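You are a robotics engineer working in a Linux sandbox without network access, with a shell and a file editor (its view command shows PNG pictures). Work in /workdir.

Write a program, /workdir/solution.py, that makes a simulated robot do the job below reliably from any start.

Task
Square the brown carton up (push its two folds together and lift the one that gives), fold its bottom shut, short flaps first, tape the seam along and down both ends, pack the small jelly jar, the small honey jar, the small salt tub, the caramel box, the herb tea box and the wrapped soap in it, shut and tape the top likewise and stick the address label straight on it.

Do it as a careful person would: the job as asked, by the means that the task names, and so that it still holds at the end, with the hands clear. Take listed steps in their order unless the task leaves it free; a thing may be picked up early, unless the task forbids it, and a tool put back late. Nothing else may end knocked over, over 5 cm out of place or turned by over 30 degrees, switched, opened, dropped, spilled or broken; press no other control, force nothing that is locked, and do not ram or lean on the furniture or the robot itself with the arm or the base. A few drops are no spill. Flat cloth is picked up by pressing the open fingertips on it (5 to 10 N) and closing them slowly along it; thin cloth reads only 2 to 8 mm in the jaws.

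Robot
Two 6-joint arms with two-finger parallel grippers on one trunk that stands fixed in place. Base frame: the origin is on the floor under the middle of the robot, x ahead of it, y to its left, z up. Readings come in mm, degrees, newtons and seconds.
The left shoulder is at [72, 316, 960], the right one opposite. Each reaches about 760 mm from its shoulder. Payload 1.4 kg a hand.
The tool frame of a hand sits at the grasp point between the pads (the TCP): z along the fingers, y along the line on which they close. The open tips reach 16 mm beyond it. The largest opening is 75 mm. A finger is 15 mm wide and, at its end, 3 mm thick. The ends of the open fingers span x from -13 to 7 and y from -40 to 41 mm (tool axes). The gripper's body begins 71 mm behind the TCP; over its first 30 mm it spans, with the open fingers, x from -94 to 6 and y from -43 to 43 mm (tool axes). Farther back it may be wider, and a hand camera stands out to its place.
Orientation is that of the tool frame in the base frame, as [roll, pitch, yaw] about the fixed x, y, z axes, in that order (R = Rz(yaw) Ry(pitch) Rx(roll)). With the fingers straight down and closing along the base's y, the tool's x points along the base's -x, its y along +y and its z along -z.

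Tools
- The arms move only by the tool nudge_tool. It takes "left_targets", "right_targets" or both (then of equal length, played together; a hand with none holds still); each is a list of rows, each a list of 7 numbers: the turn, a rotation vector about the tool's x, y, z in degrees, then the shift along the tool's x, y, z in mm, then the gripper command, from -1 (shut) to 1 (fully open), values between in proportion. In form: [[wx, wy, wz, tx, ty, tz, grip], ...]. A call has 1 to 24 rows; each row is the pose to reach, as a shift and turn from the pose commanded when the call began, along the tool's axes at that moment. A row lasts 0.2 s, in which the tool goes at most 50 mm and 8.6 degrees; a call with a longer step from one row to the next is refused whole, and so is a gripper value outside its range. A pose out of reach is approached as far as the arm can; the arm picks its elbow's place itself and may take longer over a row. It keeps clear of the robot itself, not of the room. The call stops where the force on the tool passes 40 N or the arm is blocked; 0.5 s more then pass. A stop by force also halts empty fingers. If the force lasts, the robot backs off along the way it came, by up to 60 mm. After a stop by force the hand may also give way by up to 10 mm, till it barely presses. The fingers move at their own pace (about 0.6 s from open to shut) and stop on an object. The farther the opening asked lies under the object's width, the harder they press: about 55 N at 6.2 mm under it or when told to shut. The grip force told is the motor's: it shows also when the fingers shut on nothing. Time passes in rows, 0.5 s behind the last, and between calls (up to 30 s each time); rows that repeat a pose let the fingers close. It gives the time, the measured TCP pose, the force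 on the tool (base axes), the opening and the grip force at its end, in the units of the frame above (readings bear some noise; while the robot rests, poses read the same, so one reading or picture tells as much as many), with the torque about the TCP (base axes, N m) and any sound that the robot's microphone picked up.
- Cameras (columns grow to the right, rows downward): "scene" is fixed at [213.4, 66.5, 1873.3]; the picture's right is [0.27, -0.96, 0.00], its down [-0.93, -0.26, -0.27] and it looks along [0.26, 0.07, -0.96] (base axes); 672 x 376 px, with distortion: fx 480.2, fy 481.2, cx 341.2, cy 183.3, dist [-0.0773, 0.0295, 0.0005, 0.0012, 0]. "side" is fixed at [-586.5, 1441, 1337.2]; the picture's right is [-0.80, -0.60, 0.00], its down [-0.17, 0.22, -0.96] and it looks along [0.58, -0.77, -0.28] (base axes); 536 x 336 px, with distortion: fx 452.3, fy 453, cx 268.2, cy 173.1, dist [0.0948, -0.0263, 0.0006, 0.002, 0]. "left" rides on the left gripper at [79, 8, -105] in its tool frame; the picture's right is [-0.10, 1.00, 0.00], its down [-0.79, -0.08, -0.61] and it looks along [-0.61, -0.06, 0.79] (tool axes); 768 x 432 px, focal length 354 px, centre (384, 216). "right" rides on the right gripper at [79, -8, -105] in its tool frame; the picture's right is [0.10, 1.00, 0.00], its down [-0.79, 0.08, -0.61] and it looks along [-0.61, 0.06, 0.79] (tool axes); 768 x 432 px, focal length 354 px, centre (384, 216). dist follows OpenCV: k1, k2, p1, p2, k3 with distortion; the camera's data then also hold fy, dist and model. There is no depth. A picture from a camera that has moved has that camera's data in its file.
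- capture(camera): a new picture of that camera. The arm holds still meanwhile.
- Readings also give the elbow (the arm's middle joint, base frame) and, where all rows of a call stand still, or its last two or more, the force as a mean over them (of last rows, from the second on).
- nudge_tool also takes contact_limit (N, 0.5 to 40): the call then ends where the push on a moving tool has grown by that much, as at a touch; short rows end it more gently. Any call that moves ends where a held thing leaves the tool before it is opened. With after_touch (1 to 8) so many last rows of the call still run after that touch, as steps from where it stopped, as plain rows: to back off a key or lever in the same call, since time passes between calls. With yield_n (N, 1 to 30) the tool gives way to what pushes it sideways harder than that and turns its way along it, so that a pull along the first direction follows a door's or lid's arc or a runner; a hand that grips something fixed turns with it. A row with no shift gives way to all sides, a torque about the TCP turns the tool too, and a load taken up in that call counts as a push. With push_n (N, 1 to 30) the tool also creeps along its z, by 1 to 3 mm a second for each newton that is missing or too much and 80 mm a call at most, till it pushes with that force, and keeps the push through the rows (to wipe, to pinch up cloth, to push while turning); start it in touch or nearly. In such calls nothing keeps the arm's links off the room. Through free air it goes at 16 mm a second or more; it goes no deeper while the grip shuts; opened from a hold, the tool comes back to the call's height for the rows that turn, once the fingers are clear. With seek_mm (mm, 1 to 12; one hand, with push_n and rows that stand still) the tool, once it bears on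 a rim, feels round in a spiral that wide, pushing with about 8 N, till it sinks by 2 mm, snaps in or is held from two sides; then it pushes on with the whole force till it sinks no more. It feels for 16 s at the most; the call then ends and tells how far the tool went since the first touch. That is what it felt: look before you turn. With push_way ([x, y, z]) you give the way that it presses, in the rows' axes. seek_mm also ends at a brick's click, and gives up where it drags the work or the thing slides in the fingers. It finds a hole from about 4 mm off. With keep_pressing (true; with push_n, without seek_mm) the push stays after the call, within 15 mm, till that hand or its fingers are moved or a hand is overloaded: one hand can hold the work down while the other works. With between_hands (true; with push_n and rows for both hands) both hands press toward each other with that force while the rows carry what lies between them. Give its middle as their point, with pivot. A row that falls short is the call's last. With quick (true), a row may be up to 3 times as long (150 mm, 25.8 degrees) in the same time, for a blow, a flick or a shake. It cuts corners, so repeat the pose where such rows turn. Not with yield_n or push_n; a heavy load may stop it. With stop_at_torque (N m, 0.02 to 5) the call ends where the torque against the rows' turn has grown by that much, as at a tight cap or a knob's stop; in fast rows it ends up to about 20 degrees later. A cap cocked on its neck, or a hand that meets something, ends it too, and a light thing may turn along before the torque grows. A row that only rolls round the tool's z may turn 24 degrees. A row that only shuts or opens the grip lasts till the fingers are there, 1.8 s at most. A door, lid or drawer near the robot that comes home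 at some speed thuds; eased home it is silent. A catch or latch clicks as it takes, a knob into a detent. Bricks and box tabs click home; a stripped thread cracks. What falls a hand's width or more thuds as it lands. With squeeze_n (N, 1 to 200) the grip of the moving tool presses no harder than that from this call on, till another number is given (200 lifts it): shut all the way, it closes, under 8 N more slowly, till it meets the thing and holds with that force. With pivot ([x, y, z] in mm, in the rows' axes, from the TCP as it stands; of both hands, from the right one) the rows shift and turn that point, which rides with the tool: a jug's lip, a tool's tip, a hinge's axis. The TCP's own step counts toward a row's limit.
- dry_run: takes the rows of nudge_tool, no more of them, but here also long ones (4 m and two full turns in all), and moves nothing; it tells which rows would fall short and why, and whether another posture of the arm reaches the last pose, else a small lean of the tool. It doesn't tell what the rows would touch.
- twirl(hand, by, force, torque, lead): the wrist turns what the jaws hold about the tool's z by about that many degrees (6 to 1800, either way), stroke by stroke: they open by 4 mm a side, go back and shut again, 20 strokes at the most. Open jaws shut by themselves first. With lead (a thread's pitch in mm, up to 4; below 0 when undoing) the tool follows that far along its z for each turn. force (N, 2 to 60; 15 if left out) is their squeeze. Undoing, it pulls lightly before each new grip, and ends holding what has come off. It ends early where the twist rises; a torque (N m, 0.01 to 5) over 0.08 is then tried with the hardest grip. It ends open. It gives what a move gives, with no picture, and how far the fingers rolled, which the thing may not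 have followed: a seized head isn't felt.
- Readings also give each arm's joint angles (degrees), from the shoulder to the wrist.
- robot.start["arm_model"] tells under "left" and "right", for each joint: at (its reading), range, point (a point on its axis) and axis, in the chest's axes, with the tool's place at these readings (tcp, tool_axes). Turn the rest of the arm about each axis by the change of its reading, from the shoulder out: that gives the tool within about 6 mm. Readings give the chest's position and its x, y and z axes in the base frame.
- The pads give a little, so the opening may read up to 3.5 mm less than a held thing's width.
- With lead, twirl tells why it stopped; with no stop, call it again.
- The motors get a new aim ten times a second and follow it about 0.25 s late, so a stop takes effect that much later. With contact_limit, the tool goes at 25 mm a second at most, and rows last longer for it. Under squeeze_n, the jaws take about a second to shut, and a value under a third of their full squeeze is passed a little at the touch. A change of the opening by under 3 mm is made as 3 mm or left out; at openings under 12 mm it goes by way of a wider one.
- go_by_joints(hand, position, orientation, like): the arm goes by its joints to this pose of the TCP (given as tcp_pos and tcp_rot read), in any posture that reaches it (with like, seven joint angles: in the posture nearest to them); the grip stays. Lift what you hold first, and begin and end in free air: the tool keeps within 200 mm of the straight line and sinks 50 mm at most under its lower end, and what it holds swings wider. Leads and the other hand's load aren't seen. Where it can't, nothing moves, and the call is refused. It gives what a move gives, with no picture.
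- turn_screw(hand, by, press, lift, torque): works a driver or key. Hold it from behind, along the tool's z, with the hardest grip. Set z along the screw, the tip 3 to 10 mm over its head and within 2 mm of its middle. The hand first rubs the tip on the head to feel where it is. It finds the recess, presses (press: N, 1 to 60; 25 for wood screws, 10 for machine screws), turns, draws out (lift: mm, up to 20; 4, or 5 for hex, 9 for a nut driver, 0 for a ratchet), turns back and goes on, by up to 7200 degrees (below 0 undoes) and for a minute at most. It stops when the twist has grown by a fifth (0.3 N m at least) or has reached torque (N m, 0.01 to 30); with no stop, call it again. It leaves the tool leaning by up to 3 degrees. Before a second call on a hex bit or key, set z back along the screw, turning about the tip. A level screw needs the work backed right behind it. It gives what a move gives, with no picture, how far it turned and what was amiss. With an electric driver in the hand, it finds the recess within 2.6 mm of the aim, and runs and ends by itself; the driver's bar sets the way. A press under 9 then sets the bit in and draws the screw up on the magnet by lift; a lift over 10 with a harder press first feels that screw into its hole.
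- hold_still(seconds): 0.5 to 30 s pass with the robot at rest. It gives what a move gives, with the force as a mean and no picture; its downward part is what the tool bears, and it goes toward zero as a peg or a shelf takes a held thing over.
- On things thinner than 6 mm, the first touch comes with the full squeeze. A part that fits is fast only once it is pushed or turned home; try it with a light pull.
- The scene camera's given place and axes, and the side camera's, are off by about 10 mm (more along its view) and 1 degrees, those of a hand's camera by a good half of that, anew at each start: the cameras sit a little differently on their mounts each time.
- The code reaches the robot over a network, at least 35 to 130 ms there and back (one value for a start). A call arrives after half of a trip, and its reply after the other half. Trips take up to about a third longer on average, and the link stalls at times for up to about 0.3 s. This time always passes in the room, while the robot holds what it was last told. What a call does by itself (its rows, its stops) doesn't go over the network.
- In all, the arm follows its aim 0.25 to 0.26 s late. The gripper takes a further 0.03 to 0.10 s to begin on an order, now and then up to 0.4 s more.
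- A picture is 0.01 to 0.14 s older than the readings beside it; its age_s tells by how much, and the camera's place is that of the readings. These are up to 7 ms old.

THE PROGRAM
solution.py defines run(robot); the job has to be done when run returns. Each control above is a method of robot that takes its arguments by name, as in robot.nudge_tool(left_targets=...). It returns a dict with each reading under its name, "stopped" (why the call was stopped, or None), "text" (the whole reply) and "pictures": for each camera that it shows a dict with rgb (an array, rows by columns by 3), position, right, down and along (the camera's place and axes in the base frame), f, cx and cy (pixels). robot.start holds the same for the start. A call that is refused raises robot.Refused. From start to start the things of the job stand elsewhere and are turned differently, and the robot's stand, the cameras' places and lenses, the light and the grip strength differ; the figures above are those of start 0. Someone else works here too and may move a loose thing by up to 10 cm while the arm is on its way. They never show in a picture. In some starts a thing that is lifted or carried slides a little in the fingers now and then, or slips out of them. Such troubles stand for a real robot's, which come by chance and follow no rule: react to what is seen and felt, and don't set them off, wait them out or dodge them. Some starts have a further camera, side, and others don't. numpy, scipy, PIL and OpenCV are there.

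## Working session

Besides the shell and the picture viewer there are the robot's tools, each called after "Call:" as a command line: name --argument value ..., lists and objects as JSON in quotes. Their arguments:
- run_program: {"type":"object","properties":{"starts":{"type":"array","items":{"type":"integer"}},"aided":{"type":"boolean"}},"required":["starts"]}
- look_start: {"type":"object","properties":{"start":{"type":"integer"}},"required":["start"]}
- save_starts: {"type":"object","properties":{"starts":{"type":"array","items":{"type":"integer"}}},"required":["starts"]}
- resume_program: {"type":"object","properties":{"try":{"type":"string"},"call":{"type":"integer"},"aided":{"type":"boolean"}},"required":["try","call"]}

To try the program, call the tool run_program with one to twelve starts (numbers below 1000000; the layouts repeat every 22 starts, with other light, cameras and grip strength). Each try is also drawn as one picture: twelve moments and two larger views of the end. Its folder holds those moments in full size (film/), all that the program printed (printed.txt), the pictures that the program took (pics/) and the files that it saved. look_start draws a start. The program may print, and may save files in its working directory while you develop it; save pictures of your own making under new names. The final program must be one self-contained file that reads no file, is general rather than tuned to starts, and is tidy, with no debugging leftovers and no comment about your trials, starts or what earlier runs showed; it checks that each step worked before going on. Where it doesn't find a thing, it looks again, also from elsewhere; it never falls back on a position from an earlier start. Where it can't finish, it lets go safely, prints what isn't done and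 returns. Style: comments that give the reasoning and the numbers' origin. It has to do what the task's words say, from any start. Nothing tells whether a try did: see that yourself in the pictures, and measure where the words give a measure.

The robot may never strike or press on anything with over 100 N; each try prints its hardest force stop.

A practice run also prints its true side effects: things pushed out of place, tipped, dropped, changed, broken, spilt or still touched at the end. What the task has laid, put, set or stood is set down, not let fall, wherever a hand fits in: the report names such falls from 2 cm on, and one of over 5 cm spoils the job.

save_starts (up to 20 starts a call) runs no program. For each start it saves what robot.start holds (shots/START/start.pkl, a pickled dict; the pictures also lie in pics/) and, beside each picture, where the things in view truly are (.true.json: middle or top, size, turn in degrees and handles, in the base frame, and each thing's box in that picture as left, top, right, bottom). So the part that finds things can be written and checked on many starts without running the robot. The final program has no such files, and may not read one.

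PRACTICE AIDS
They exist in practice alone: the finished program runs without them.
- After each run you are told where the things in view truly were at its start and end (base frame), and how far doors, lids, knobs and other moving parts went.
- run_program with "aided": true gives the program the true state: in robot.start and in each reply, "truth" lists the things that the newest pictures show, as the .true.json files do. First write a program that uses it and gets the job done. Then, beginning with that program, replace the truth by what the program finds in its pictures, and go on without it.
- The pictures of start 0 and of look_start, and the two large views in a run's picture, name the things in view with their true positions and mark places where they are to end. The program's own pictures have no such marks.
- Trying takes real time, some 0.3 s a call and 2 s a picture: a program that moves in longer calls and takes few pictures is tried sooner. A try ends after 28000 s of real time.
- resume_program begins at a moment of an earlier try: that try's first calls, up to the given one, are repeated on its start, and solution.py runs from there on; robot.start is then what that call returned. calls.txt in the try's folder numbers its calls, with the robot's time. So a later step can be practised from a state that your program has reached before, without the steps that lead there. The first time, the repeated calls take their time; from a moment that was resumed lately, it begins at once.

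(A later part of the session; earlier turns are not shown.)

```bash
cd /workdir; cat dev/l1.sh; cat dev/hooks.py; cat dev/m.py; dev/l1.sh 100 9 "CKPT seal" | cut -c1-220 | head -220
```

```text
#!/bin/bash
# l1.sh run start from-pattern [to-pattern]
sed -n "/${3:-.}/,/${4:-^ZZZ}/p" /workdir/runs/${1}_start${2}/log.txt | sed -E 's/\[ +/[/g; s/ +/ /g; s/\. / /g; s/\.\]/]/g; s/ sc [0-9.]+//; s/ err None//; s/ cpu [0-9.]+//; s/ c \[[^;]*;//; s/ tilt None//; s/<[a-z_]+//; s/ [a-z]+=0\b//g; s/ [a-z]+=-0\b//g; s/^(#[0-9]+) t[0-9]+/\1/' | cut -c1-170
# ---------------- dev hooks (never in the final file) ----------------
import pickle,glob,sys,time,os,json,traceback
np.set_printoptions(precision=1,suppress=True,linewidth=200)
_log=open('log.txt','w',buffering=1) if os.path.basename(os.getcwd())[:3].isdigit() else sys.stdout
def LOG(*a): print(*a,file=_log)
DEV={'n':0,'truth':{},'tn':{},'pics':[]}
_call=Bot.call
def _c(self,name,**kw):
    r=_call(self,name,**kw); DEV['n']+=1
    if name=='capture':
        for t in r.get('truth',[]): DEV['truth'][t['name']]=t; DEV['tn'][t['name']]=DEV['n']
        DEV['pics'].append(dict(n=DEV['n'],cam=kw['camera'],pic={k:v for k,v in r['pictures'][kw['camera']].items() if k!='rgb'},r=dict({k:v for k,v in self.reading.items() if k not in('pictures','text','arm_model')},truth=r.get('truth',[])),
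            arms={a.name:{k:(np.copy(getattr(a,k)) if k in('lag','error') else getattr(a,k)) for k in('lag','error','load','push','held')} for a in self.arms},scene_error=self.scene_error.copy(),stage=DEV.get('stage'),things=[(type(t).__name__,t.name,getattr(t,'state',None),None if t.x is None else np.copy(t.x)) for t in self.things]))
    if name=='go_by_joints': a=getattr(self,kw['hand']); LOG('      anchored',((a.joints()-a.goal)/STICTION).round(1),round(r['clock']))
    ex=[l for l in r['text'].split('\n') if any(w in l for w in('heard','leant','out of reach','slip','left the'))]
    if ex and ex[0].endswith('heard: rip') and not r.get('stopped'): LOG('   r rip')
    elif r.get('stopped') or ex: LOG('   !',DEV['n'],r.get('stopped') or '',' '.join(ex).replace('out of reach, approached as far as the arm can','')[:150])
    return r
Bot.call=_c
def _who():
    f=sys._getframe(2); o=[]
    while f and len(o)<2:
        if f.f_code.co_name not in('move','move_both','creep','play','_p','<listcomp>','<dictcomp>','<lambda>'): o.append(f'{f.f_code.co_name}')
        f=f.f_back
    return '<'.join(o)
_play=Bot.play
QUIET=('guide','swing')
def _p(self,plans,**kw):
    clear={a:self.clearance(a,np.array([r[0] for r in pl]),(pl[-1][1]+1)*37.5,self.room+[b for t in self.things if t.x is not None and t.name in('instruction board','label') for b in t.blocks()],True).min() for a,pl in plans.items()}
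    ok=_play(self,plans,**kw)
    if _who().startswith('go<'):
        for a in plans:
            d=(a.joints()-a.goal)/STICTION
            if abs(d).max()>2.5: LOG('      dq',d.round(1))
    if _who().split('<')[0] not in QUIET: LOG(f"#{DEV['n']} t{self.reading['clock']:.0f} {_who()}",*[f"| {a.name[0]} {a.at(TIP).round().astype(int)} e{(a.pose()[0]-a.aim[0]).round().astype(int)} f{a.felt(a.push[1] if a.push is not None else TIP).round(1)} g{a.gap:.0f}"+(f' CLEAR{clear[a]:.0f}' if clear[a]<5 else '') for a in plans])
    elif DEV.get('rolllog',0):
        R=self.right; M=rot(Z,self.carton.x[2]); LOG('   r',DEV['n'],roller(self).round(),'e',((R.at(ROLLER_IN_HAND)-R.aim[0]-R.aim[1]@ROLLER_IN_HAND)@M).round(),'p',(R.pushing@M).round(),'L',((self.left.at(TIP)-self.carton.top)@M).round())
    return ok
Bot.play=_p
NAMES={'herb tea box':'herb tea box','jelly jar':'small jelly jar','salt tub':'small salt tub','caramel box':'caramel box','honey jar':'small honey jar','soap':'wrapped soap','label':'address label','tape gun':'red tape gun'}
def err(t,T):
    u=T.get(NAMES.get(t.name))
    if t.name=='flat carton' and 'brown carton' in T: u=T['brown carton']; return t.x-np.r_[(V(*u['centre'])+toward(u['yaw'])*75)[:2],u['yaw']]
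    if u is None or t.x is None: return None
    if t.name=='tape gun': return np.r_[t.x[:2]-u['handles'][0][:2],wrap(t.x[2]-u['yaw'])]
    if t.name=='label': return np.r_[t.x[:2]-u['centre'][:2],wrap(t.x[2]-u['yaw']-90)]
    return np.r_[t.x[:2]-u['centre'][:2],0 if t.round else wrap(t.x[2]-u['yaw'],90 if 'tea' in t.name else 180)]
def ctruth(fresh=3):
    T={k:t for k,t in DEV['truth'].items() if DEV['tn'][k]>DEV['n']-fresh}; o=''
    for k in ('brown carton','brown carton inside'):
        if k in T: t=T[k]; o+=f" {k[6:7]}{k[13:15]} {[int(v) for v in t.get('centre',t.get('top'))]} yaw {t.get('yaw')} tilt {t.get('tilt')};"
    for k,t in sorted(T.items(),key=lambda kt:kt[0].split()[::-1]):
        if 'now' in t: o+=' '+''.join(w[0] for w in k.split()[2:4])+f"={t['now']:.0f}"
    return o
def st(bot,cam='scene'): bot.call('capture',camera=cam); LOG('      TRUE',ctruth(1))
def save(bot,name):
    robot,bot.robot,r=bot.robot,None,bot.reading; bot.reading=None
    pickle.dump((DEV['n'],r['clock'],r['left_tcp_pos'],r['right_tcp_pos'],DEV['truth']),open(f'ck_{name}.key','wb'))
    arms=[{k:v for k,v in a.__dict__.items() if k!='bot'} for a in bot.arms]
    def flat(v):
        if isinstance(v,Thing): return ('THING',id(v),type(v).__name__,{k:(('FN',x.__name__) if callable(x) else x) for k,x in v.__dict__.items()})
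        if isinstance(v,Arm): return ('ARM',v.name)
        return [flat(x) for x in v] if isinstance(v,list) else v
    pickle.dump((arms,{k:flat(v) for k,v in bot.__dict__.items() if k not in('left','right','arms','robot','reading')}),open(f'ck_{name}.pkl','wb'))
    bot.robot,bot.reading=robot,r; LOG(f'CKPT {name} call {DEV["n"]} t {r["clock"]:.0f}')
def load(bot,f):
    arms,rest_=pickle.load(open(f,'rb')); made={}
    for a,d in zip(bot.arms,arms): a.__dict__.update(d)
    def un(v):
        if isinstance(v,tuple) and len(v) and isinstance(v[0],str):
            if v[0]=='FN': return globals()[v[1]]
            if v[0]=='ARM': return getattr(bot,v[1])
            if v[0]=='THING':
                if v[1] not in made: t=made[v[1]]=object.__new__(globals()[v[2]]); t.__dict__.update({k:un(x) for k,x in v[3].items()})
                return made[v[1]]
        return [un(x) for x in v] if isinstance(v,list) else v
    bot.__dict__.update({k:un(v) for k,v in rest_.items()})
    if not bot.greys: bot.greys={k:[V(95,90,86)] for k in('left','right','scene')}
def restore(bot):
    r=bot.reading
    if r['clock']<1: return None
    for f in sorted(sorted(glob.glob('/workdir/runs/*/ck_*.key'))[::-1],key=lambda f:round(abs(pickle.load(open(f,'rb'))[1]-r['clock']),1)):
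        n,c,l,rr,T=pickle.load(open(f,'rb'))
        if abs(c-r['clock'])<1.5 and norm(V(*l)-r['left_tcp_pos'])<1 and norm(V(*rr)-r['right_tcp_pos'])<1:
            load(bot,f[:-3]+'pkl'); DEV['n']=n; DEV['truth']=T; DEV['tn']={k:-99 for k in T}; LOG('restored',f); return os.path.basename(f)[3:-4]
    raise Exception('no checkpoint')
def stages(robot,steps):
    bot=Bot(robot); at=restore(bot)
    try:
        for name,f in steps:
            if at and name!=at: continue
            at=None; DEV['stage']=name; save(bot,name); f(bot)
        save(bot,'end'); print('DONE',round(bot.reading['clock']))
    except Exception as e:
        LOG('FAILED',DEV['stage'],traceback.format_exc()[-900:] if not isinstance(e,Failed) else e); print('FAILED',DEV['stage'],repr(e)[:200])
    pickle.dump(DEV['pics'],open('pics.pkl','wb'))
def report(bot):
    for t in bot.things:
        e=err(t,DEV['truth']); LOG('   ',t.name,None if t.x is None else t.x.round(),'err',e,round(t.support,2),t.found)

_follow=follow
def follow(bot,thing,*cams):
    t0=time.process_time(); d=_follow(bot,thing,*cams)
    LOG(f'    saw {thing.name} {thing.x.round()} moved {d:.0f} sup {thing.support:.2f}/{thing.found} sc {getattr(thing,'score',0):.2f} cpu {time.process_time()-t0:.1f} err',err(thing,DEV['truth']),ctruth(len(cams)) if isinstance(thing,Carton) else ''); return d
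_glance=glance
def glance(bot,*cams):
    x=bot.carton.x; _glance(bot,*cams); t=bot.carton; LOG(f'    glance {t.x.round()} moved {norm(t.x[:2]-x[:2]):.0f} sup {t.support:.2f}/{t.found}',ctruth(len(cams)))
def s_survey(bot):
    survey(bot,look_round(bot)); report(bot); LOG('fence',bot.fence,'edge',bot.edge,bot.scene_error)
def gt(bot):
    bot.call('capture',camera='scene'); g=DEV['truth'].get('red tape gun'); c=bot.carton; _,a,n,_=c.placed(c.x); M=np.c_[a,n,Z]
    LOG('      roller',((bot.right.at(ROLLER_IN_HAND)-c.top)@M).round(),'f',(bot.right.felt(ROLLER_IN_HAND)@M).round(),'gun',groller(g,c,M) if DEV['tn'].get('red tape gun')==DEV['n'] else '',ctruth(1).split('cin')[-1][:62])

def groller(g,c,M):
    h=V(*g['handles'][0]); d=unit(V(*g['centre'])-h); w=unit(np.cross(d@M*V(1,0,1)@M.T,Z)); w=M[:,1]*1.0
    u=rot(w,11)@d; v=rot(w,-90)@u
    return 'true',((h+235*u-33*v-c.top)@M).round().tolist(),g['tilt']

def tt(bot,step):
    if not DEV.get('turnlog'): return
    L,R=bot.arms; m=local(bot.carton.x,V(step[0],0,step[1])); M=rot(Z,bot.carton.x[2])
    bot.call('capture',camera='scene'); T=DEV['truth']; t=T.get('brown carton',{}); u=T.get('brown carton inside',{}); d=(V(*u['top'])-V(*t['centre']))@M
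    LOG([int(v) for v in step],'L',((L.at(TIP)-m)@M).round(),'R',((R.at(PAD)-m)@M).round(),'wall',((V(*t['centre'])-m)@M).round() if DEV['tn']['brown carton']==DEV['n'] else '',round(np.degrees(np.arctan2(d[0],d[2]))) if DEV['tn']['brown carton inside']==DEV['n'] else '')

def it(bot):
    if not hasattr(bot.robot,'capture'): return
    bot.call('capture',camera='scene'); T=DEV['truth']; u=T.get('brown carton inside'); M=rot(Z,bot.carton.x[2])
    LOG('      ITEMS cin',u['top'],*[f"{k[:5]}{((V(*t['centre'])-u['top'])@M).round().astype(int)} t{t.get('tilt')}" for k,n in NAMES.items() for t in [T.get(n)] if t and DEV['tn'][n]==DEV['n'] and norm(V(*t['centre'])-u['top'])<170])

def lt(bot,*cams):
    if not hasattr(bot.robot,'capture'): return
    for c in cams or ('scene',): bot.call('capture',camera=c)
    T=DEV['truth']; t=T['address label']; c=bot.carton; M=rot(Z,c.x[2]); LOG('      LABEL',DEV['n']-DEV['tn']['address label'],t['centre'],((V(*t['centre'])-c.top)@M).round(),round(wrap(t['yaw']+90-T.get('brown carton',{'yaw':0})['yaw'],180)),t['tilt'],t['foot_top_z'],bot.heard); bot.heard=''
def s_long(bot):
    fold_long(bot); check_fold(bot)
def s_home(bot):
    return_gun(bot); rest(bot)
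def s_open(bot):
    square_up(bot)
DEV['rolllog']=1
DSTEPS=[('survey',s_survey),('open',square_up),('stand',stand_on_flaps),
 ('fold',fold_short),('long',s_long),('seal',lambda b:seal(b,b.places['bottom'])),('turn',turn_over),('pack',pack),
 ('slide',lambda b:slide(b,b.places['folding top']-4*Z)),('fold2',fold_short),('long2',s_long),('seal2',lambda b:seal(b,b.places['top'])),('label',stick_label),('home',s_home)]
def run(robot): stages(robot,DSTEPS)
CKPT seal call 245 t 332
#246 go | l [338 36 834] e[0 1 0] f[2.5 -2.6 -4.1] g0
#247 shove | l [355 24 834] e[0 0 -1] f[0.8 -0.7 -1.9] g0
#248 shove | l [365 19 833] e[-1 1 -1] f[0.6 -0.8 -1.4] g0
#249 shove | l [377 12 834] e[1 -1 0] f[0 -0.2 -0.2] g0
#250 shove | l [380 10 835] e[-1 0 0] f[-0.1 -0 -0.2] g0
#251 shove | l [381 10 835] e[0 0 1] f[0.9 -0.7 -1.5] g0
#252 shove | l [363 21 833] e[0 0 -2] f[-1.2 1.4 2.4] g0
#253 go | l [308 234 985] e[2 1 -2] f[-0.6 -0 1.6] g75
 saw carton [483 -47 -29 87 91 81 61 57] moved 17 sup 0.80/297 cin [477, -50, 891] yaw -29.0; bb=48 fb=53 lb=89 rb=89 ft=1 lw=87
#257 go | r [619 -313 820] e[2 -1 4] f[-0.3 -0 0.8] g75
 saw tape gun [590 -359 59] moved 6 sup 0.89/165 err [-1.5 0.3 0.5] 
#260 seize_gun | r [614 -319 730] e[1 -2 3] f[0.5 0.4 -0.4] g75
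#261 seize_gun | r [613 -319 726] e[-1 -1 -1] f[0.2 0.3 -0.5] g22
#262 seize_gun | r [614 -319 769] e[0 -2 -2] f[-1.4 -0.4 2 ] g22
#263 lift | r [614 -320 831] e[1 -2 -1] f[-1.5 -0.3 1.7] g22
 saw carton [481 -50 -29 87 92 79 54 57] moved 4 sup 0.94/219 cin [477, -50, 891] yaw -29.0; bb=48 fb=53 lb=89 rb=89 ft=1 lw=87
beside 52.13300807568878 60.32535410996178 [428.2 -20.9 899 ] [0.4 -0.2 -0.9]
#266 go | l [428 -22 970] e[0 -1 1] f[0.8 -0.4 -1 ] g75
#267 hold_shut | l [427 -19 908] e[-1 2 9] f[2 -1.7 -25.5] g44
 TRUE bb=90 fb=90 lb=90 rb=90 bw=93 lw=87
 dq [2.6 0.7 0.9 0.4 0.9 -0.2]
#271 go | r [574 -74 1098] e[-1 4 -9] f[-1.4 -1.6 1.3] g22
 r 272 [146 -1 -55] e [2 -1 3] p [0 0 0] L [-62 1 7]
 r 273 [129 -3 -69] e [-5 -3 -11] p [-0 0 -0] L [-62 1 6]
 r 274 [120 4 -57] e [-2 4 1] p [-0 0 1] L [-62 1 6]
 r 275 [120 3 -57] e [-2 3 1] p [-0 -0 1] L [-62 0 6]
 r 276 [123 2 -45] e [-3 2 13] p [-2 -1 1] L [-61 2 5]
 r rip
 r 277 [125 2 -51] e [-1 2 7] p [-5 -0 -1] L [-60 1 8]
 r 278 [125 2 -56] e [-1 2 2] p [-8 -0 -1] L [-61 1 10]
 r 279 [123 -5 -54] e [-3 -5 -14] p [-8 -0 -1] L [-61 1 9]
 r rip
 r 280 [123 -4 -32] e [-3 -4 -9] p [-8 -0 -0] L [-61 1 9]
 r rip
 r 281 [124 -1 -10] e [-2 -1 -4] p [-8 -0 1] L [-61 1 7]
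 r 282 [141 1 1] e [5 1 7] p [0 0 0] L [-62 0 7]
 roller [143 1 1] f [-0 -0 -1] gun ('true', [148.0, 10.0, -3.0], 95) bb=90 fb=90 lb=90 rb=90
 r 284 [114 -1 21] e [-0 -1 -3] p [0 0 0] L [-59 1 7]
 r 285 [98 2 22] e [3 2 2] p [-0 -0 0] L [-59 2 6]
 r 286 [103 6 21] e [8 6 13] p [-0 -0 -0] L [-59 1 6]
 r 287 [104 8 20] e [9 8 12] p [-0 -1 -1] L [-59 2 7]
 r 288 [107 4 22] e [12 4 10] p [-1 -2 -3] L [-59 2 7]
 r rip
 r 289 [118 -33 -16] e [23 -33 -28] p [-2 -2 -7] L [-59 2 7]
 r 290 [118 -37 -29] e [23 -37 -41] p [-3 1 -11] L [-58 -1 8]
 ! 291 heard: snap
 r 291 [109 -3 16] e [14 -3 -6] p [0 0 0] L [-59 0 5]
 r 292 [104 -2 41] e [9 -2 4] p [0 0 0] L [-59 1 6]
 r rip
 r 293 [89 -0 22] e [1 -0 2] p [-0 0 -0] L [-60 1 5]
 r 294 [93 9 21] e [5 9 13] p [-0 0 -1] L [-59 0 5]
 r 295 [93 10 22] e [5 10 14] p [-0 -0 -1] L [-59 2 6]
 r 296 [88 5 23] e [0 5 11] p [-1 -1 -3] L [-59 2 8]
 r 297 [90 5 24] e [2 5 12] p [-1 -2 -7] L [-59 2 8]
 r 298 [91 5 26] e [3 5 14] p [-1 -3 -12] L [-59 2 7]
 r rip
 r 299 [83 0 27] e [6 0 15] p [-1 -3 -12] L [-59 1 6]
 r 300 [73 -2 27] e [13 -2 15] p [-1 -3 -12] L [-59 1 6]
 r 301 [71 -2 27] e [11 -2 15] p [-2 -3 -12] L [-59 1 6]
 r rip
 r 302 [62 -2 27] e [2 -2 15] p [-3 -3 -12] L [-58 1 7]
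 r 303 [61 -2 27] e [1 -2 5] p [0 0 0] L [-59 1 6]
 roller [61 -2 27] f [0 1 -1] gun ('true', [68.0, 6.0, 19.0], 95) bb=90 fb=90 lb=90 rb=90
#305 lift | l [428 -22 942] e[0 -1 -6] f[-1.3 1.1 4.1] g44
#306 go | l [243 331 974] e[-1 1 0] f[-0.3 -0.5 0.1] g44
 r 307 [65 2 22] e [3 2 2] p [0 1 -1] L [-391 217 75]
 r 308 [70 8 21] e [8 8 13] p [-0 0 -1] L [-391 217 75]
 r 309 [70 9 21] e [8 9 13] p [-0 -0 -1] L [-391 217 75]
 r 310 [69 7 24] e [7 7 12] p [-1 -1 -5] L [-391 217 75]
 r 311 [68 6 26] e [6 6 14] p [-1 -2 -9] L [-391 217 75]
 r 312 [70 7 29] e [8 7 17] p [-2 -3 -15] L [-391 217 75]
 r rip
 r 313 [69 7 30] e [7 7 18] p [-2 -4 -15] L [-391 217 74]
 r rip
 r 314 [65 2 29] e [3 2 17] p [-3 -5 -15] L [-391 217 74]
 r 315 [42 -7 27] e [-5 -7 15] p [-3 -5 -15] L [-392 217 74]
 r 316 [40 -7 27] e [-6 -7 15] p [-3 -4 -15] L [-392 217 74]
 r 317 [41 -6 27] e [-6 -6 15] p [-2 -3 -15] L [-392 217 74]
 r 318 [36 -5 26] e [5 -5 14] p [-2 -3 -15] L [-392 217 74]
 ! 319 stopped in row 2 (right hand): the arm was blocked; the commanded pose is now the measured one 
 r 319 [25 -11 16] e [0 -0 -0] p [0 0 0] L [-392 217 74]
 ! 320 stopped in row 6 (right hand): the arm was blocked; the commanded pose is now the measured one heard: rip
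 r 320 [4 -7 15] e [0 0 0] p [0 0 0] L [-392 217 74]
 ! 321 stopped in row 6 (right hand): the arm was blocked; the commanded pose is now the measured one heard: rip, rip
 r 321 [-22 -5 14] e [-0 -0 -0] p [0 0 0] L [-392 217 74]
 ! 322 stopped in row 6 (right hand): the arm was blocked; the commanded pose is now the measured one heard: rip
 r 322 [-40 -1 13] e [-0 -0 -0] p [0 0 0] L [-392 217 74]
 ! 323 stopped in row 6 (right hand): the arm was blocked; the commanded pose is now the measured one heard: rip, rip
 r 323 [-58 -3 12] e [0 0 0] p [0 0 0] L [-392 217 74]
 ! 324 stopped in row 5 (right hand): the arm was blocked; the commanded pose is now the measured one 
 r 324 [-68 -3 11] e [0 0 0] p [0 0 0] L [-392 217 74]
 ! 325 stopped in row 5 (right hand): the arm was blocked; the commanded pose is now the measured one heard: rip
 r 325 [-81 -6 12] e [0 0 -0] p [0 0 0] L [-392 217 74]
 r rip
 r 326 [-114 -5 5] e [-14 -5 -7] p [0 0 -15] L [-392 217 74]
 r 327 [-107 -9 13] e [-7 -9 -9] p [0 0 0] L [-392 217 74]
 roller [-107 -9 13] f [1 1 1] gun ('true', [-95.0, 3.0, 10.0], 90) [473, -48, 891] yaw -29.0; bb=90 fb=90 lb=90 b
 r rip
 r 329 [-171 -47 -70] e [-33 -47 -54] p [0 0 0] L [-392 217 74]
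beside 48.89534201549956 52.61674643821125 [496.1 -58.7 899 ] [0 -0.6 -0.8]
 dq [-1 1.2 -2.5 2.5 2.1 -1.3]
#330 go | l [500 -54 932] e[4 4 -2] f[0.5 -2.5 0.1] g0
#331 brace | l [500 -57 909] e[4 2 10] f[0.6 -3.1 -21.4] g0
 roller [-171 -47 -71] f [11 15 -1] gun ('true', [-163.0, -18.0, -86.0], 85) [474, -51, 891] yaw -29.0; bb=90 fb=90 lb=90 rb=90 
 r 333 [-149 -23 -47] e [-15 -23 -31] p [4 4 3] L [22 1 9]
 r 334 [-136 -2 -20] e [-14 -2 -4] p [6 6 5] L [22 -3 8]
 r 335 [-136 -0 -20] e [-14 -0 -4] p [7 7 5] L [23 -4 8]
 r 336 [-155 13 -20] e [-29 13 -4] p [3 7 5] L [22 -5 9]
 r 337 [-136 -4 -16] e [-10 -4 0] p [5 5 6] L [22 -6 9]
 r 338 [-139 -3 -17] e [-13 -3 -1] p [9 6 6] L [23 -5 8]
 r 339 [-139 -1 -24] e [-13 -1 6] p [9 6 6] L [23 -5 9]
 r 340 [-139 -4 -40] e [-13 -4 4] p [9 6 5] L [23 -5 9]
 r 341 [-139 -6 -54] e [-13 -6 4] p [9 7 5] L [23 -5 8]
 ! 342 heard: snap
 r 342 [-137 14 -46] e [-11 14 12] p [9 8 4] L [23 -5 8]
 r 343 [-138 14 -46] e [-12 14 12] p [9 7 4] L [23 -6 8]
 r 344 [-140 14 -46] e [-14 14 12] p [9 6 3] L [23 -6 8]
 r 345 [-140 20 -47] e [-14 20 11] p [9 5 3] L [23 -6 8]
 r 346 [-141 19 -46] e [-15 19 12] p [9 3 3] L [23 -6 9]
 r 347 [-143 19 -46] e [-17 19 12] p [9 1 4] L [23 -5 9]
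 r 348 [-183 -26 -90] e [-47 -26 -32] p [0 0 0] L [22 -3 10]
 r 349 [-184 -46 -69] e [-33 -46 -53] p [0 0 0] L [22 -2 10]
 r 350 [-152 -15 -43] e [-18 -15 -20] p [4 5 3] L [22 -3 9]
 r 351 [-135 -2 -27] e [-13 -2 -4] p [6 7 4] L [22 -4 9]
 r 352 [-136 -1 -27] e [-14 -1 -4] p [7 7 4] L [23 -4 9]
 r 353 [-161 12 -31] e [-35 12 -8] p [3 7 4] L [22 -5 8]
 r 354 [-135 -7 -24] e [-9 -7 -1] p [5 5 6] L [22 -6 9]
 r 355 [-139 -7 -27] e [-13 -7 -4] p [10 6 5] L [23 -5 9]
 r 356 [-139 -4 -26] e [-13 -4 4] p [10 7 5] L [23 -4 9]
 r 357 [-138 -2 -39] e [-12 -2 5] p [10 8 5] L [23 -5 8]
 r 358 [-138 -4 -53] e [-12 -4 5] p [10 8 4] L [23 -5 8]
 r 359 [-136 13 -45] e [-10 13 13] p [10 9 4] L [23 -6 8]
 r 360 [-137 13 -46] e [-11 13 12] p [10 8 3] L [23 -6 8]
 r 361 [-139 13 -46] e [-13 13 12] p [10 7 3] L [23 -6 8]
 r 362 [-139 19 -47] e [-13 19 11] p [10 6 2] L [23 -7 8]
 r 363 [-140 19 -47] e [-14 19 11] p [10 4 3] L [23 -7 9]
 r 364 [-142 18 -47] e [-16 18 11] p [10 2 3] L [23 -7 9]
 r 365 [-180 -26 -87] e [-44 -26 -29] p [0 0 0] L [23 -3 10]
 r 366 [-183 -47 -71] e [-32 -47 -55] p [0 0 0] L [22 -2 10]
 r 367 [-153 -15 -48] e [-19 -15 -18] p [3 4 3] L [22 -3 9]
 r 368 [-135 -5 -36] e [-13 -5 -6] p [6 7 4] L [22 -4 9]
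 r 369 [-135 -2 -34] e [-13 -2 -4] p [7 8 4] L [22 -5 8]
 r 370 [-164 16 -35] e [-38 16 -5] p [3 8 4] L [22 -7 8]
 r 371 [-135 -9 -33] e [-9 -9 -3] p [5 5 5] L [22 -7 8]
 r 372 [-139 -9 -36] e [-13 -9 -6] p [11 6 5] L [23 -6 9]
 r 373 [-138 -8 -35] e [-12 -8 -5] p [11 7 6] L [23 -6 8]
 r 374 [-138 1 -34] e [-12 1 10] p [11 8 6] L [23 -5 8]
 r 375 [-138 -2 -51] e [-12 -2 7] p [11 8 5] L [23 -7 8]
 r 376 [-135 12 -48] e [-9 12 10] p [11 8 4] L [23 -6 8]
 r 377 [-136 12 -48] e [-10 12 10] p [11 7 4] L [23 -7 8]
 r 378 [-137 11 -48] e [-11 11 10] p [11 6 4] L [23 -7 8]
 ! 379 stopped in row 2 (right hand): the arm was blocked; the commanded pose is now the measured one 
 r 379 [-148 6 -61] e [-0 -0 -0] p [0 0 0] L [23 -9 2]
 ! 380 heard: rip, snap
 r 380 [-25 -45 -29] e [101 -45 29] p [11 0 0] L [29 -7 2]
 r 381 [-118 -10 -62] e [18 -10 -4] p [0 0 0] L [28 -7 2]
 r 382 [-136 -12 -28] e [15 -12 -12] p [0 0 0] L [26 -7 2]
 ! taping: the tape did not take
#383 lift | l [491 -64 938] e[-3 4 -12] f[1.4 -0.6 3.2] g0
 dq [11.7 -1.3 -6.3 11.5 8.9 7.7]
#384 go | l [237 328 993] e[-7 -3 18] f[-0.2 -0.5 -21.5] g0
 anchored [-0 -1.2 0.1 2.3 2.2 -0.3] 517
 dq [-18.4 -10.1 -0.5 2.2 -6.6 -3.1]
#387 go | r [618 -354 886] e[3 -36 59] f[11.4 8.8 -18.1] g22
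 anchored [-5.5 -4.9 -1 -5.1 -16.5 2.4] 529
#389 lay_gun | r [620 -319 745] e[6 -2 16] f[1.3 0.9 -3.8] g22 CLEAR-5
#390 lay_gun | r [611 -323 722] e[-3 -5 -4] f[-0.1 0.6 1.3] g22
#391 lay_gun | r [612 -322 724] e[-2 -4 -3] f[0.2 0.5 0.2] g75
#392 lay_gun | r [612 -320 811] e[-2 -3 -6] f[-1.3 -0.5 2.2] g75
#393 go | l [306 234 986] e[-1 1 0] f[0.4 -0.7 -1.2] g75
#394 go | r [306 -234 986] e[-1 -1 0] f[0.1 0 -0.8] g75
 recognise on flaps [0.75] [585 -62 -13 87 90 85 94 91]
 dq [-0.8 0.3 0.6 -2.7 0 -0.2]
#398 go | r [736 -195 930] e[2 -1 -1] f[-1.3 -0.3 0.5] g75
 dq [2.7 -0.5 0.3 -0.2 0.6 1.6]
#400 go | r [306 -231 987] e[-1 2 0] f[-0.4 -0.5 0.2] g75
 saw carton [585 -62 -12 87 90 82 96 92] moved 0 sup 0.74/287 cin [581, -66, 891] yaw -13.0; bb=90 fb=90 lb=90 rb=90 ft=-1 lw=88
 tape 22 21 21 21 20 17 14 13 12 12 0 0 2 5
#407 go | r [485 -141 834] e[-1 0 0] f[0.6 1 -1.3] g0
#408 shove | r [491 -121 834] e[1 0 0] f[0.4 0.6 -1 ] g0
#409 shove | r [492 -111 835] e[0 0 1] f[0.4 0.6 -0.8] g0
#410 shove | r [492 -111 835] e[0 0 1] f[0.6 0.9 -1.1] g0
#411 shove | r [486 -133 828] e[-2 -3 -7] f[-0.6 -0.9 2 ] g0
#412 go | r [306 -233 988] e[0 0 1] f[0.7 0.1 -2 ] g75
 saw carton [587 -50 -16 87 87 85 95 92] moved 6 sup 0.75/299 cin [583, -55, 891] yaw -17.0; bb=90 fb=90 lb=90 rb=90 ft=-1 lw=88
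#416 go | l [690 23 837] e[-1 0 2] f[1.6 -1.4 -0.7] g0
#417 shove | l [688 6 840] e[2 2 6] f[2 -2.1 -1.5] g0
#418 shove | l [681 -7 831] e[-1 0 -4] f[0.5 -1 -0.8] g0
#419 shove | l [681 -14 832] e[1 4 -3] f[0.8 -1.8 -0.9] g0
#420 shove | l [682 -15 832] e[2 3 -3] f[0.5 -2.2 -0.7] g0
#421 shove | l [683 2 830] e[-2 1 -4] f[-1 0.8 0.4] g0
#422 go | l [307 232 987] e[0 -1 0] f[-0.4 0.7 0.7] g75
 saw carton [584 -67 -21 87 87 83 94 92] moved 6 sup 0.82/317 cin [579, -71, 891] yaw -21.0; bb=90 fb=90 lb=90 rb=90 lw=88
#426 go | l [545 53 836] e[0 -1 2] f[0.8 -1.2 -0.8] g0
#427 shove | l [537 37 826] e[-1 1 -9] f[0.3 -0.3 -0.5] g0
#428 shove | l [538 36 831] e[0 2 -3] f[0.1 -0.3 0.9] g0
#429 shove | l [537 35 837] e[0 1 2] f[-0 -0.5 0.9] g0
#430 shove | l [545 54 839] e[1 1 4] f[0 -0.1 -0.2] g0
#431 go | l [308 233 988] e[1 0 1] f[-0.3 0.6 -0.1] g75
 saw carton [582 -69 -19 87 85 81 94 92] moved 3 sup 0.81/318 cin [576, -74, 891] yaw -19.0; bb=90 fb=90 lb=90 rb=90 lw=88
#435 go | r [473 -136 835] e[0 0 0] f[0.7 1 -1.8] g0
#436 shove | r [480 -118 834] e[-1 -1 -1] f[0.9 1.2 -1.7] g0
#437 shove | r [482 -113 834] e[0 0 -1] f[0.8 1 -1.2] g0
#438 shove | r [482 -113 834] e[0 0 0] f[0.7 0.9 -0.9] g0
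#439 shove | r [473 -133 830] e[-2 -1 -5] f[-0.9 -1.4 2.3] g0
#440 go | r [306 -234 986] e[0 -1 -1] f[-0.2 -0.1 -0.6] g75
 saw carton [585 -61 -22 87 85 83 94 95] moved 6 sup 0.80/309 cin [579, -66, 891] yaw -22.0; bb=90 fb=90 lb=90 rb=90 lw=88
#444 go | l [550 59 841] e[2 -2 6] f[0.9 -1.1 -0.6] g0
#445 shove | l [535 44 823] e[-4 1 -11] f[0.7 -0.6 -0.3] g0
#446 shove | l [540 40 832] e[2 3 -2] f[-0.6 -0.3 0.4] g0
#447 shove | l [538 36 833] e[-1 -1 -2] f[-0.7 0 1 ] g0
#448 shove | l [547 56 837] e[2 0 3] f[-0.4 0.6 0.5] g0
#449 go | l [304 233 988] e[-3 0 1] f[0.1 -0 -1.4] g75
 saw carton [581 -67 -19 87 86 82 95 96] moved 4 sup 0.80/312 cin [576, -71, 891] yaw -19.0; bb=90 fb=90 lb=90 rb=90 lw=88
#453 go | r [472 -133 835] e[-1 1 0] f[0.5 0.4 -0.9] g0
#454 shove | r [480 -115 834] e[0 0 -1] f[0.6 0.4 -0.8] g0
#455 shove | r [482 -114 834] e[1 -1 0] f[0.8 1.1 -1.4] g0
#456 shove | r [482 -112 834] e[1 0 0] f[0.5 0.9 -1 ] g0
#457 shove | r [473 -133 831] e[-1 -2 -4] f[-0.8 -0.9 1.8] g0
```

```bash
cd /workdir; ls runs/100_start9 | head -30; sed -n '315,322p' runs/100_start9/calls.txt | cut -c1-400; grep -l "blocked" runs/*/log.txt | tr '\n' ' '; cat src/e_survey.py
```

```text
calls.txt
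ck_long.key
ck_long.pkl
ck_seal.key
ck_seal.pkl
film
film.png
log.txt
pics
pics.pkl
printed.txt
solution.py
315 425.5 s nudge_tool
316 426.5 s nudge_tool
317 427.5 s nudge_tool
318 428.5 s nudge_tool
319 430.0 s nudge_tool
320 432.3 s nudge_tool
321 434.8 s nudge_tool
322 437.1 s nudge_tool
runs/058_start1/log.txt runs/083_start1/log.txt runs/094_start10/log.txt runs/094_start4/log.txt runs/094_start8/log.txt runs/096_start13/log.txt runs/096_start17/log.txt runs/096_start19/log.txt runs/096_start21/log.txt runs/098_start5/log.txt runs/100_start9/log.txt # =====================================================================================
# Looking round. The hands take pictures of the flat carton from very different postures:
# as it must come out at one place in all of them, they tell each arm's errors.
# =====================================================================================
# Postures of the right hand, which the left one takes mirrored: TCP, then lean ahead, lean aside, spin, yaw.
REST = (240, -330, 990, 5, 0, 0, 0)
NEAR, FAR = (310, -350, 975, -6, 0, 0, -8), (400, -320, 960, 5, 10, -35, 0)
WIDE, WIDE_FAR = (310, -500, 990, 0, 0, 0, -35), (420, -480, 980, 10, 0, -20, -20)  # the left side has no fence
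SIDEWAYS, AHEAD, ROLLED = (350, -290, 935, 0, 40, 30, 0), (290, -300, 980, 40, -10, 20, 0), (340, -300, 950, 40, 20, 100, 0)
ACROSS, OVER, BEYOND = (350, -30, 910, 30, 40, -30, 0), (330, -40, 920, 20, -20, 30, 0), (490, -40, 950, 40, 10, 90, 0)
WATCH = (300, -240, 1000, 25, 0, 0, 48)  # shows the middle of the table and doesn't hide it from above
ASIDE = (300, -335, 1000, 25, 0, 0, 56)  # the same, and clear of the other hand with the carton
ROUND = ((WIDE, NEAR), (WIDE_FAR, FAR), (SIDEWAYS, ACROSS), (ROLLED, OVER), (ROLLED, BEYOND), (AHEAD, ROLLED),
         (OVER, ROLLED), (BEYOND, AHEAD), (ACROSS, SIDEWAYS), (NEAR, REST))


def posture(arm, numbers):
    x, y, z, ahead, aside, spin, yaw = numbers
    return V(x, y * arm.side, z), tool(ahead, aside * arm.side, spin * arm.side, yaw * arm.side)


def rest(bot, *arms, grip=None):
    """Takes the hands out of the way of the work and of the scene camera."""
    for arm in arms or bot.arms:
        if norm(arm.aim[0] - posture(arm, REST)[0]) > 5:
            bot.go(arm, *posture(arm, REST), grip)


def look_round(bot):
    views = []
    for pair in ((REST, REST),) + ROUND:
        moved = [arm for arm, new in zip(bot.arms, pair) if norm(arm.aim[0] - posture(arm, new)[0]) > 5]
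        bot.move_both(*[(*posture(arm, new), 1) for arm, new in zip(bot.arms, pair)], by_joints=True)
        views += [bot.look(arm) for arm in moved + [None] * (not views)]
    return views


def calibrate(bot, views, things, reaches):
    fit(views, things, bot.things, reaches, calibrate=True)
    for view in views:
        view.place()


def rough_errors(arm, views, sheet):
    """Draws errors at random, ever nearer to the best so far: the fit needs the sheet within 30 px to begin with."""
    rims = [rim(185 + out, 127 + out, 10) for out in (-30, -12, 12, 30)]
    points, signs = local(sheet.x, np.concatenate(rims)), np.repeat((1, 1, -1, -1), len(rims[0]))
    random = np.random.default_rng(0)

    def merit(error):
        for view in views:
            view.eye, view.axes = view.pose(error)
        total, count = sightings(views, card, points)
        return signs @ (total - count / 2) - norm((error - arm.usual) / arm.spread) ** 2

    for scale in (0.7, 0.5, 0.4, 0.3, 0.2):
        arm.error[:] = max([arm.error, *arm.error + scale * arm.spread * random.normal(size=(50, len(arm.error)))], key=merit)


def survey(bot, views):
    for arm in bot.arms:
        find_mount(arm, [v for v in views if v.arm is arm])
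    for view in views:
        view.place()
    bot.carton = Sheet()
    poses, score = search(views[:5], bot.carton.probes(), np.arange(250, 720, 12), np.arange(-350, 400, 12), Sheet.yaws)
    if score.max() < 0.25:
        raise Failed('the flat carton is not to be seen')
    bot.carton.x = poses[score.argmax()]
    bot.things = [bot.carton]
    fit([view for view in views if not view.arm], bot.things, reaches=(12, 8, 5))
    for arm in bot.arms:
        rough_errors(arm, [view for view in views if view.arm is arm], bot.carton)
    calibrate(bot, views, bot.things, (30, 20, 12))
    calibrate(bot, views, bot.things, (8, 5, 3))
    bot.board, bot.gun, bot.label, bot.items = Board(), Gun(), Label(), [Item(name) for name in GOODS]
    bot.fence = find_fence(views)
    bot.room.append(block((600, bot.fence - 100, 1000), (900, 100, 1000)))
    for thing in [bot.board, bot.gun, bot.label] + bot.items:
        locate(bot, views, thing)
        bot.things.append(thing)
    calibrate(bot, views, [t for t in bot.things if t is not bot.board and t.x is not None], (4, 3, 3))
    for thing in bot.things:
        if thing.x is None and thing is not bot.board:
            look_for(bot, thing, views, bot.arms)
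    # The table reaches at least as near to the robot as what lies on it.
    bot.edge = min(corners(bot.carton.blocks()[0])[:, 0].min() + 15, min(item.p[0] for item in bot.items) - 30)


def watch(bot, *arms, where=WATCH):
    """Takes the hands to where they see the work."""
    for arm in arms:
        if norm(arm.aim[0] - posture(arm, where)[0]) > 5:
            bot.go(arm, *posture(arm, where), 1)


def look_for(bot, thing, views, arms):
    """Searches for a thing with more and more pictures from these arms: for goods, on the whole table."""
    for pair in ((WATCH, WATCH), (WIDE, NEAR), (WIDE_FAR, FAR), (SIDEWAYS, ACROSS)):
        for arm in arms:
            bot.go(arm, *posture(arm, pair[arm is bot.right]), 1)
        views = views + [bot.look(camera) for camera in (None, *arms)]
        if locate(bot, views, thing, None if isinstance(thing, Item) else thing.x, 230):
            return
    raise Failed(f'the {thing.name} is not to be seen')


def follow(bot, thing, *cameras):
    """Finds a thing afresh, as it may have been moved, and tells how far.

    A camera is an arm, or None for the scene. If the arms had to go and look for it, the answer is infinite.
    """
    before = thing.x
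    views = [bot.look(camera) for camera in cameras]
    if not thing.confirm(views, bot.things, before[:3]) or thing.support < thing.enough[0] + 0.12:
        thing.x = before
        views += [bot.look(camera) for camera in (None, *bot.arms) if camera not in cameras]
        if not locate(bot, views, thing, before):
            look_for(bot, thing, [], [arm for arm in cameras if arm])
            return np.inf
    return norm(thing.x[:2] - before[:2])


def glance(bot, *cameras):
    """Follows the carton while a hand holds and partly hides it. It cannot have gone far, so a poor fit is dropped."""
    carton, before = bot.carton, bot.carton.x
    fit([bot.look(camera) for camera in cameras], [carton], bot.things, (14, 10, 7, 5, 3), spread=V(10, 10, 5, 3, 4, 4, 4, 4))
    if carton.support < 0.55 or carton.found < 60:
        carton.x = before


def recognise(bot, *cartons, sure=0.75):
    """Looks which of these ways the carton stands, each with its likely place. The first is the one expected."""
    watch(bot, *bot.arms)
    views = [bot.look(camera) for camera in (None, *bot.arms)]

    def merit(carton):
        bot.things[0] = bot.carton = carton
        return locate(bot, views, carton, carton.x) * carton.support

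    merits = [merit(cartons[0])]
    if merits[0] < sure:
        merits += [merit(carton) - 0.05 for carton in cartons[1:]]
    bot.things[0] = bot.carton = cartons[np.argmax(merits)]
    LOG('    recognise', bot.carton.state, np.round(merits, 2).tolist(), bot.carton.x.round())
    if max(merits) <= 0:
        look_for(bot, bot.carton, views, bot.arms)


def hover(bot, thing, poses, grip, point=0 * X, also=()):
    """Takes hands to their poses(), which depend on where the thing is, and looks from there until it has stayed put."""
    for _ in range(4):
        for arm, pose in poses().items():
            bot.go(arm, *pose, grip, point=point)
        if follow(bot, thing, None, *poses(), *also) < 20:
            return
    raise Failed(f'the {thing.name} does not stay in its place')
```

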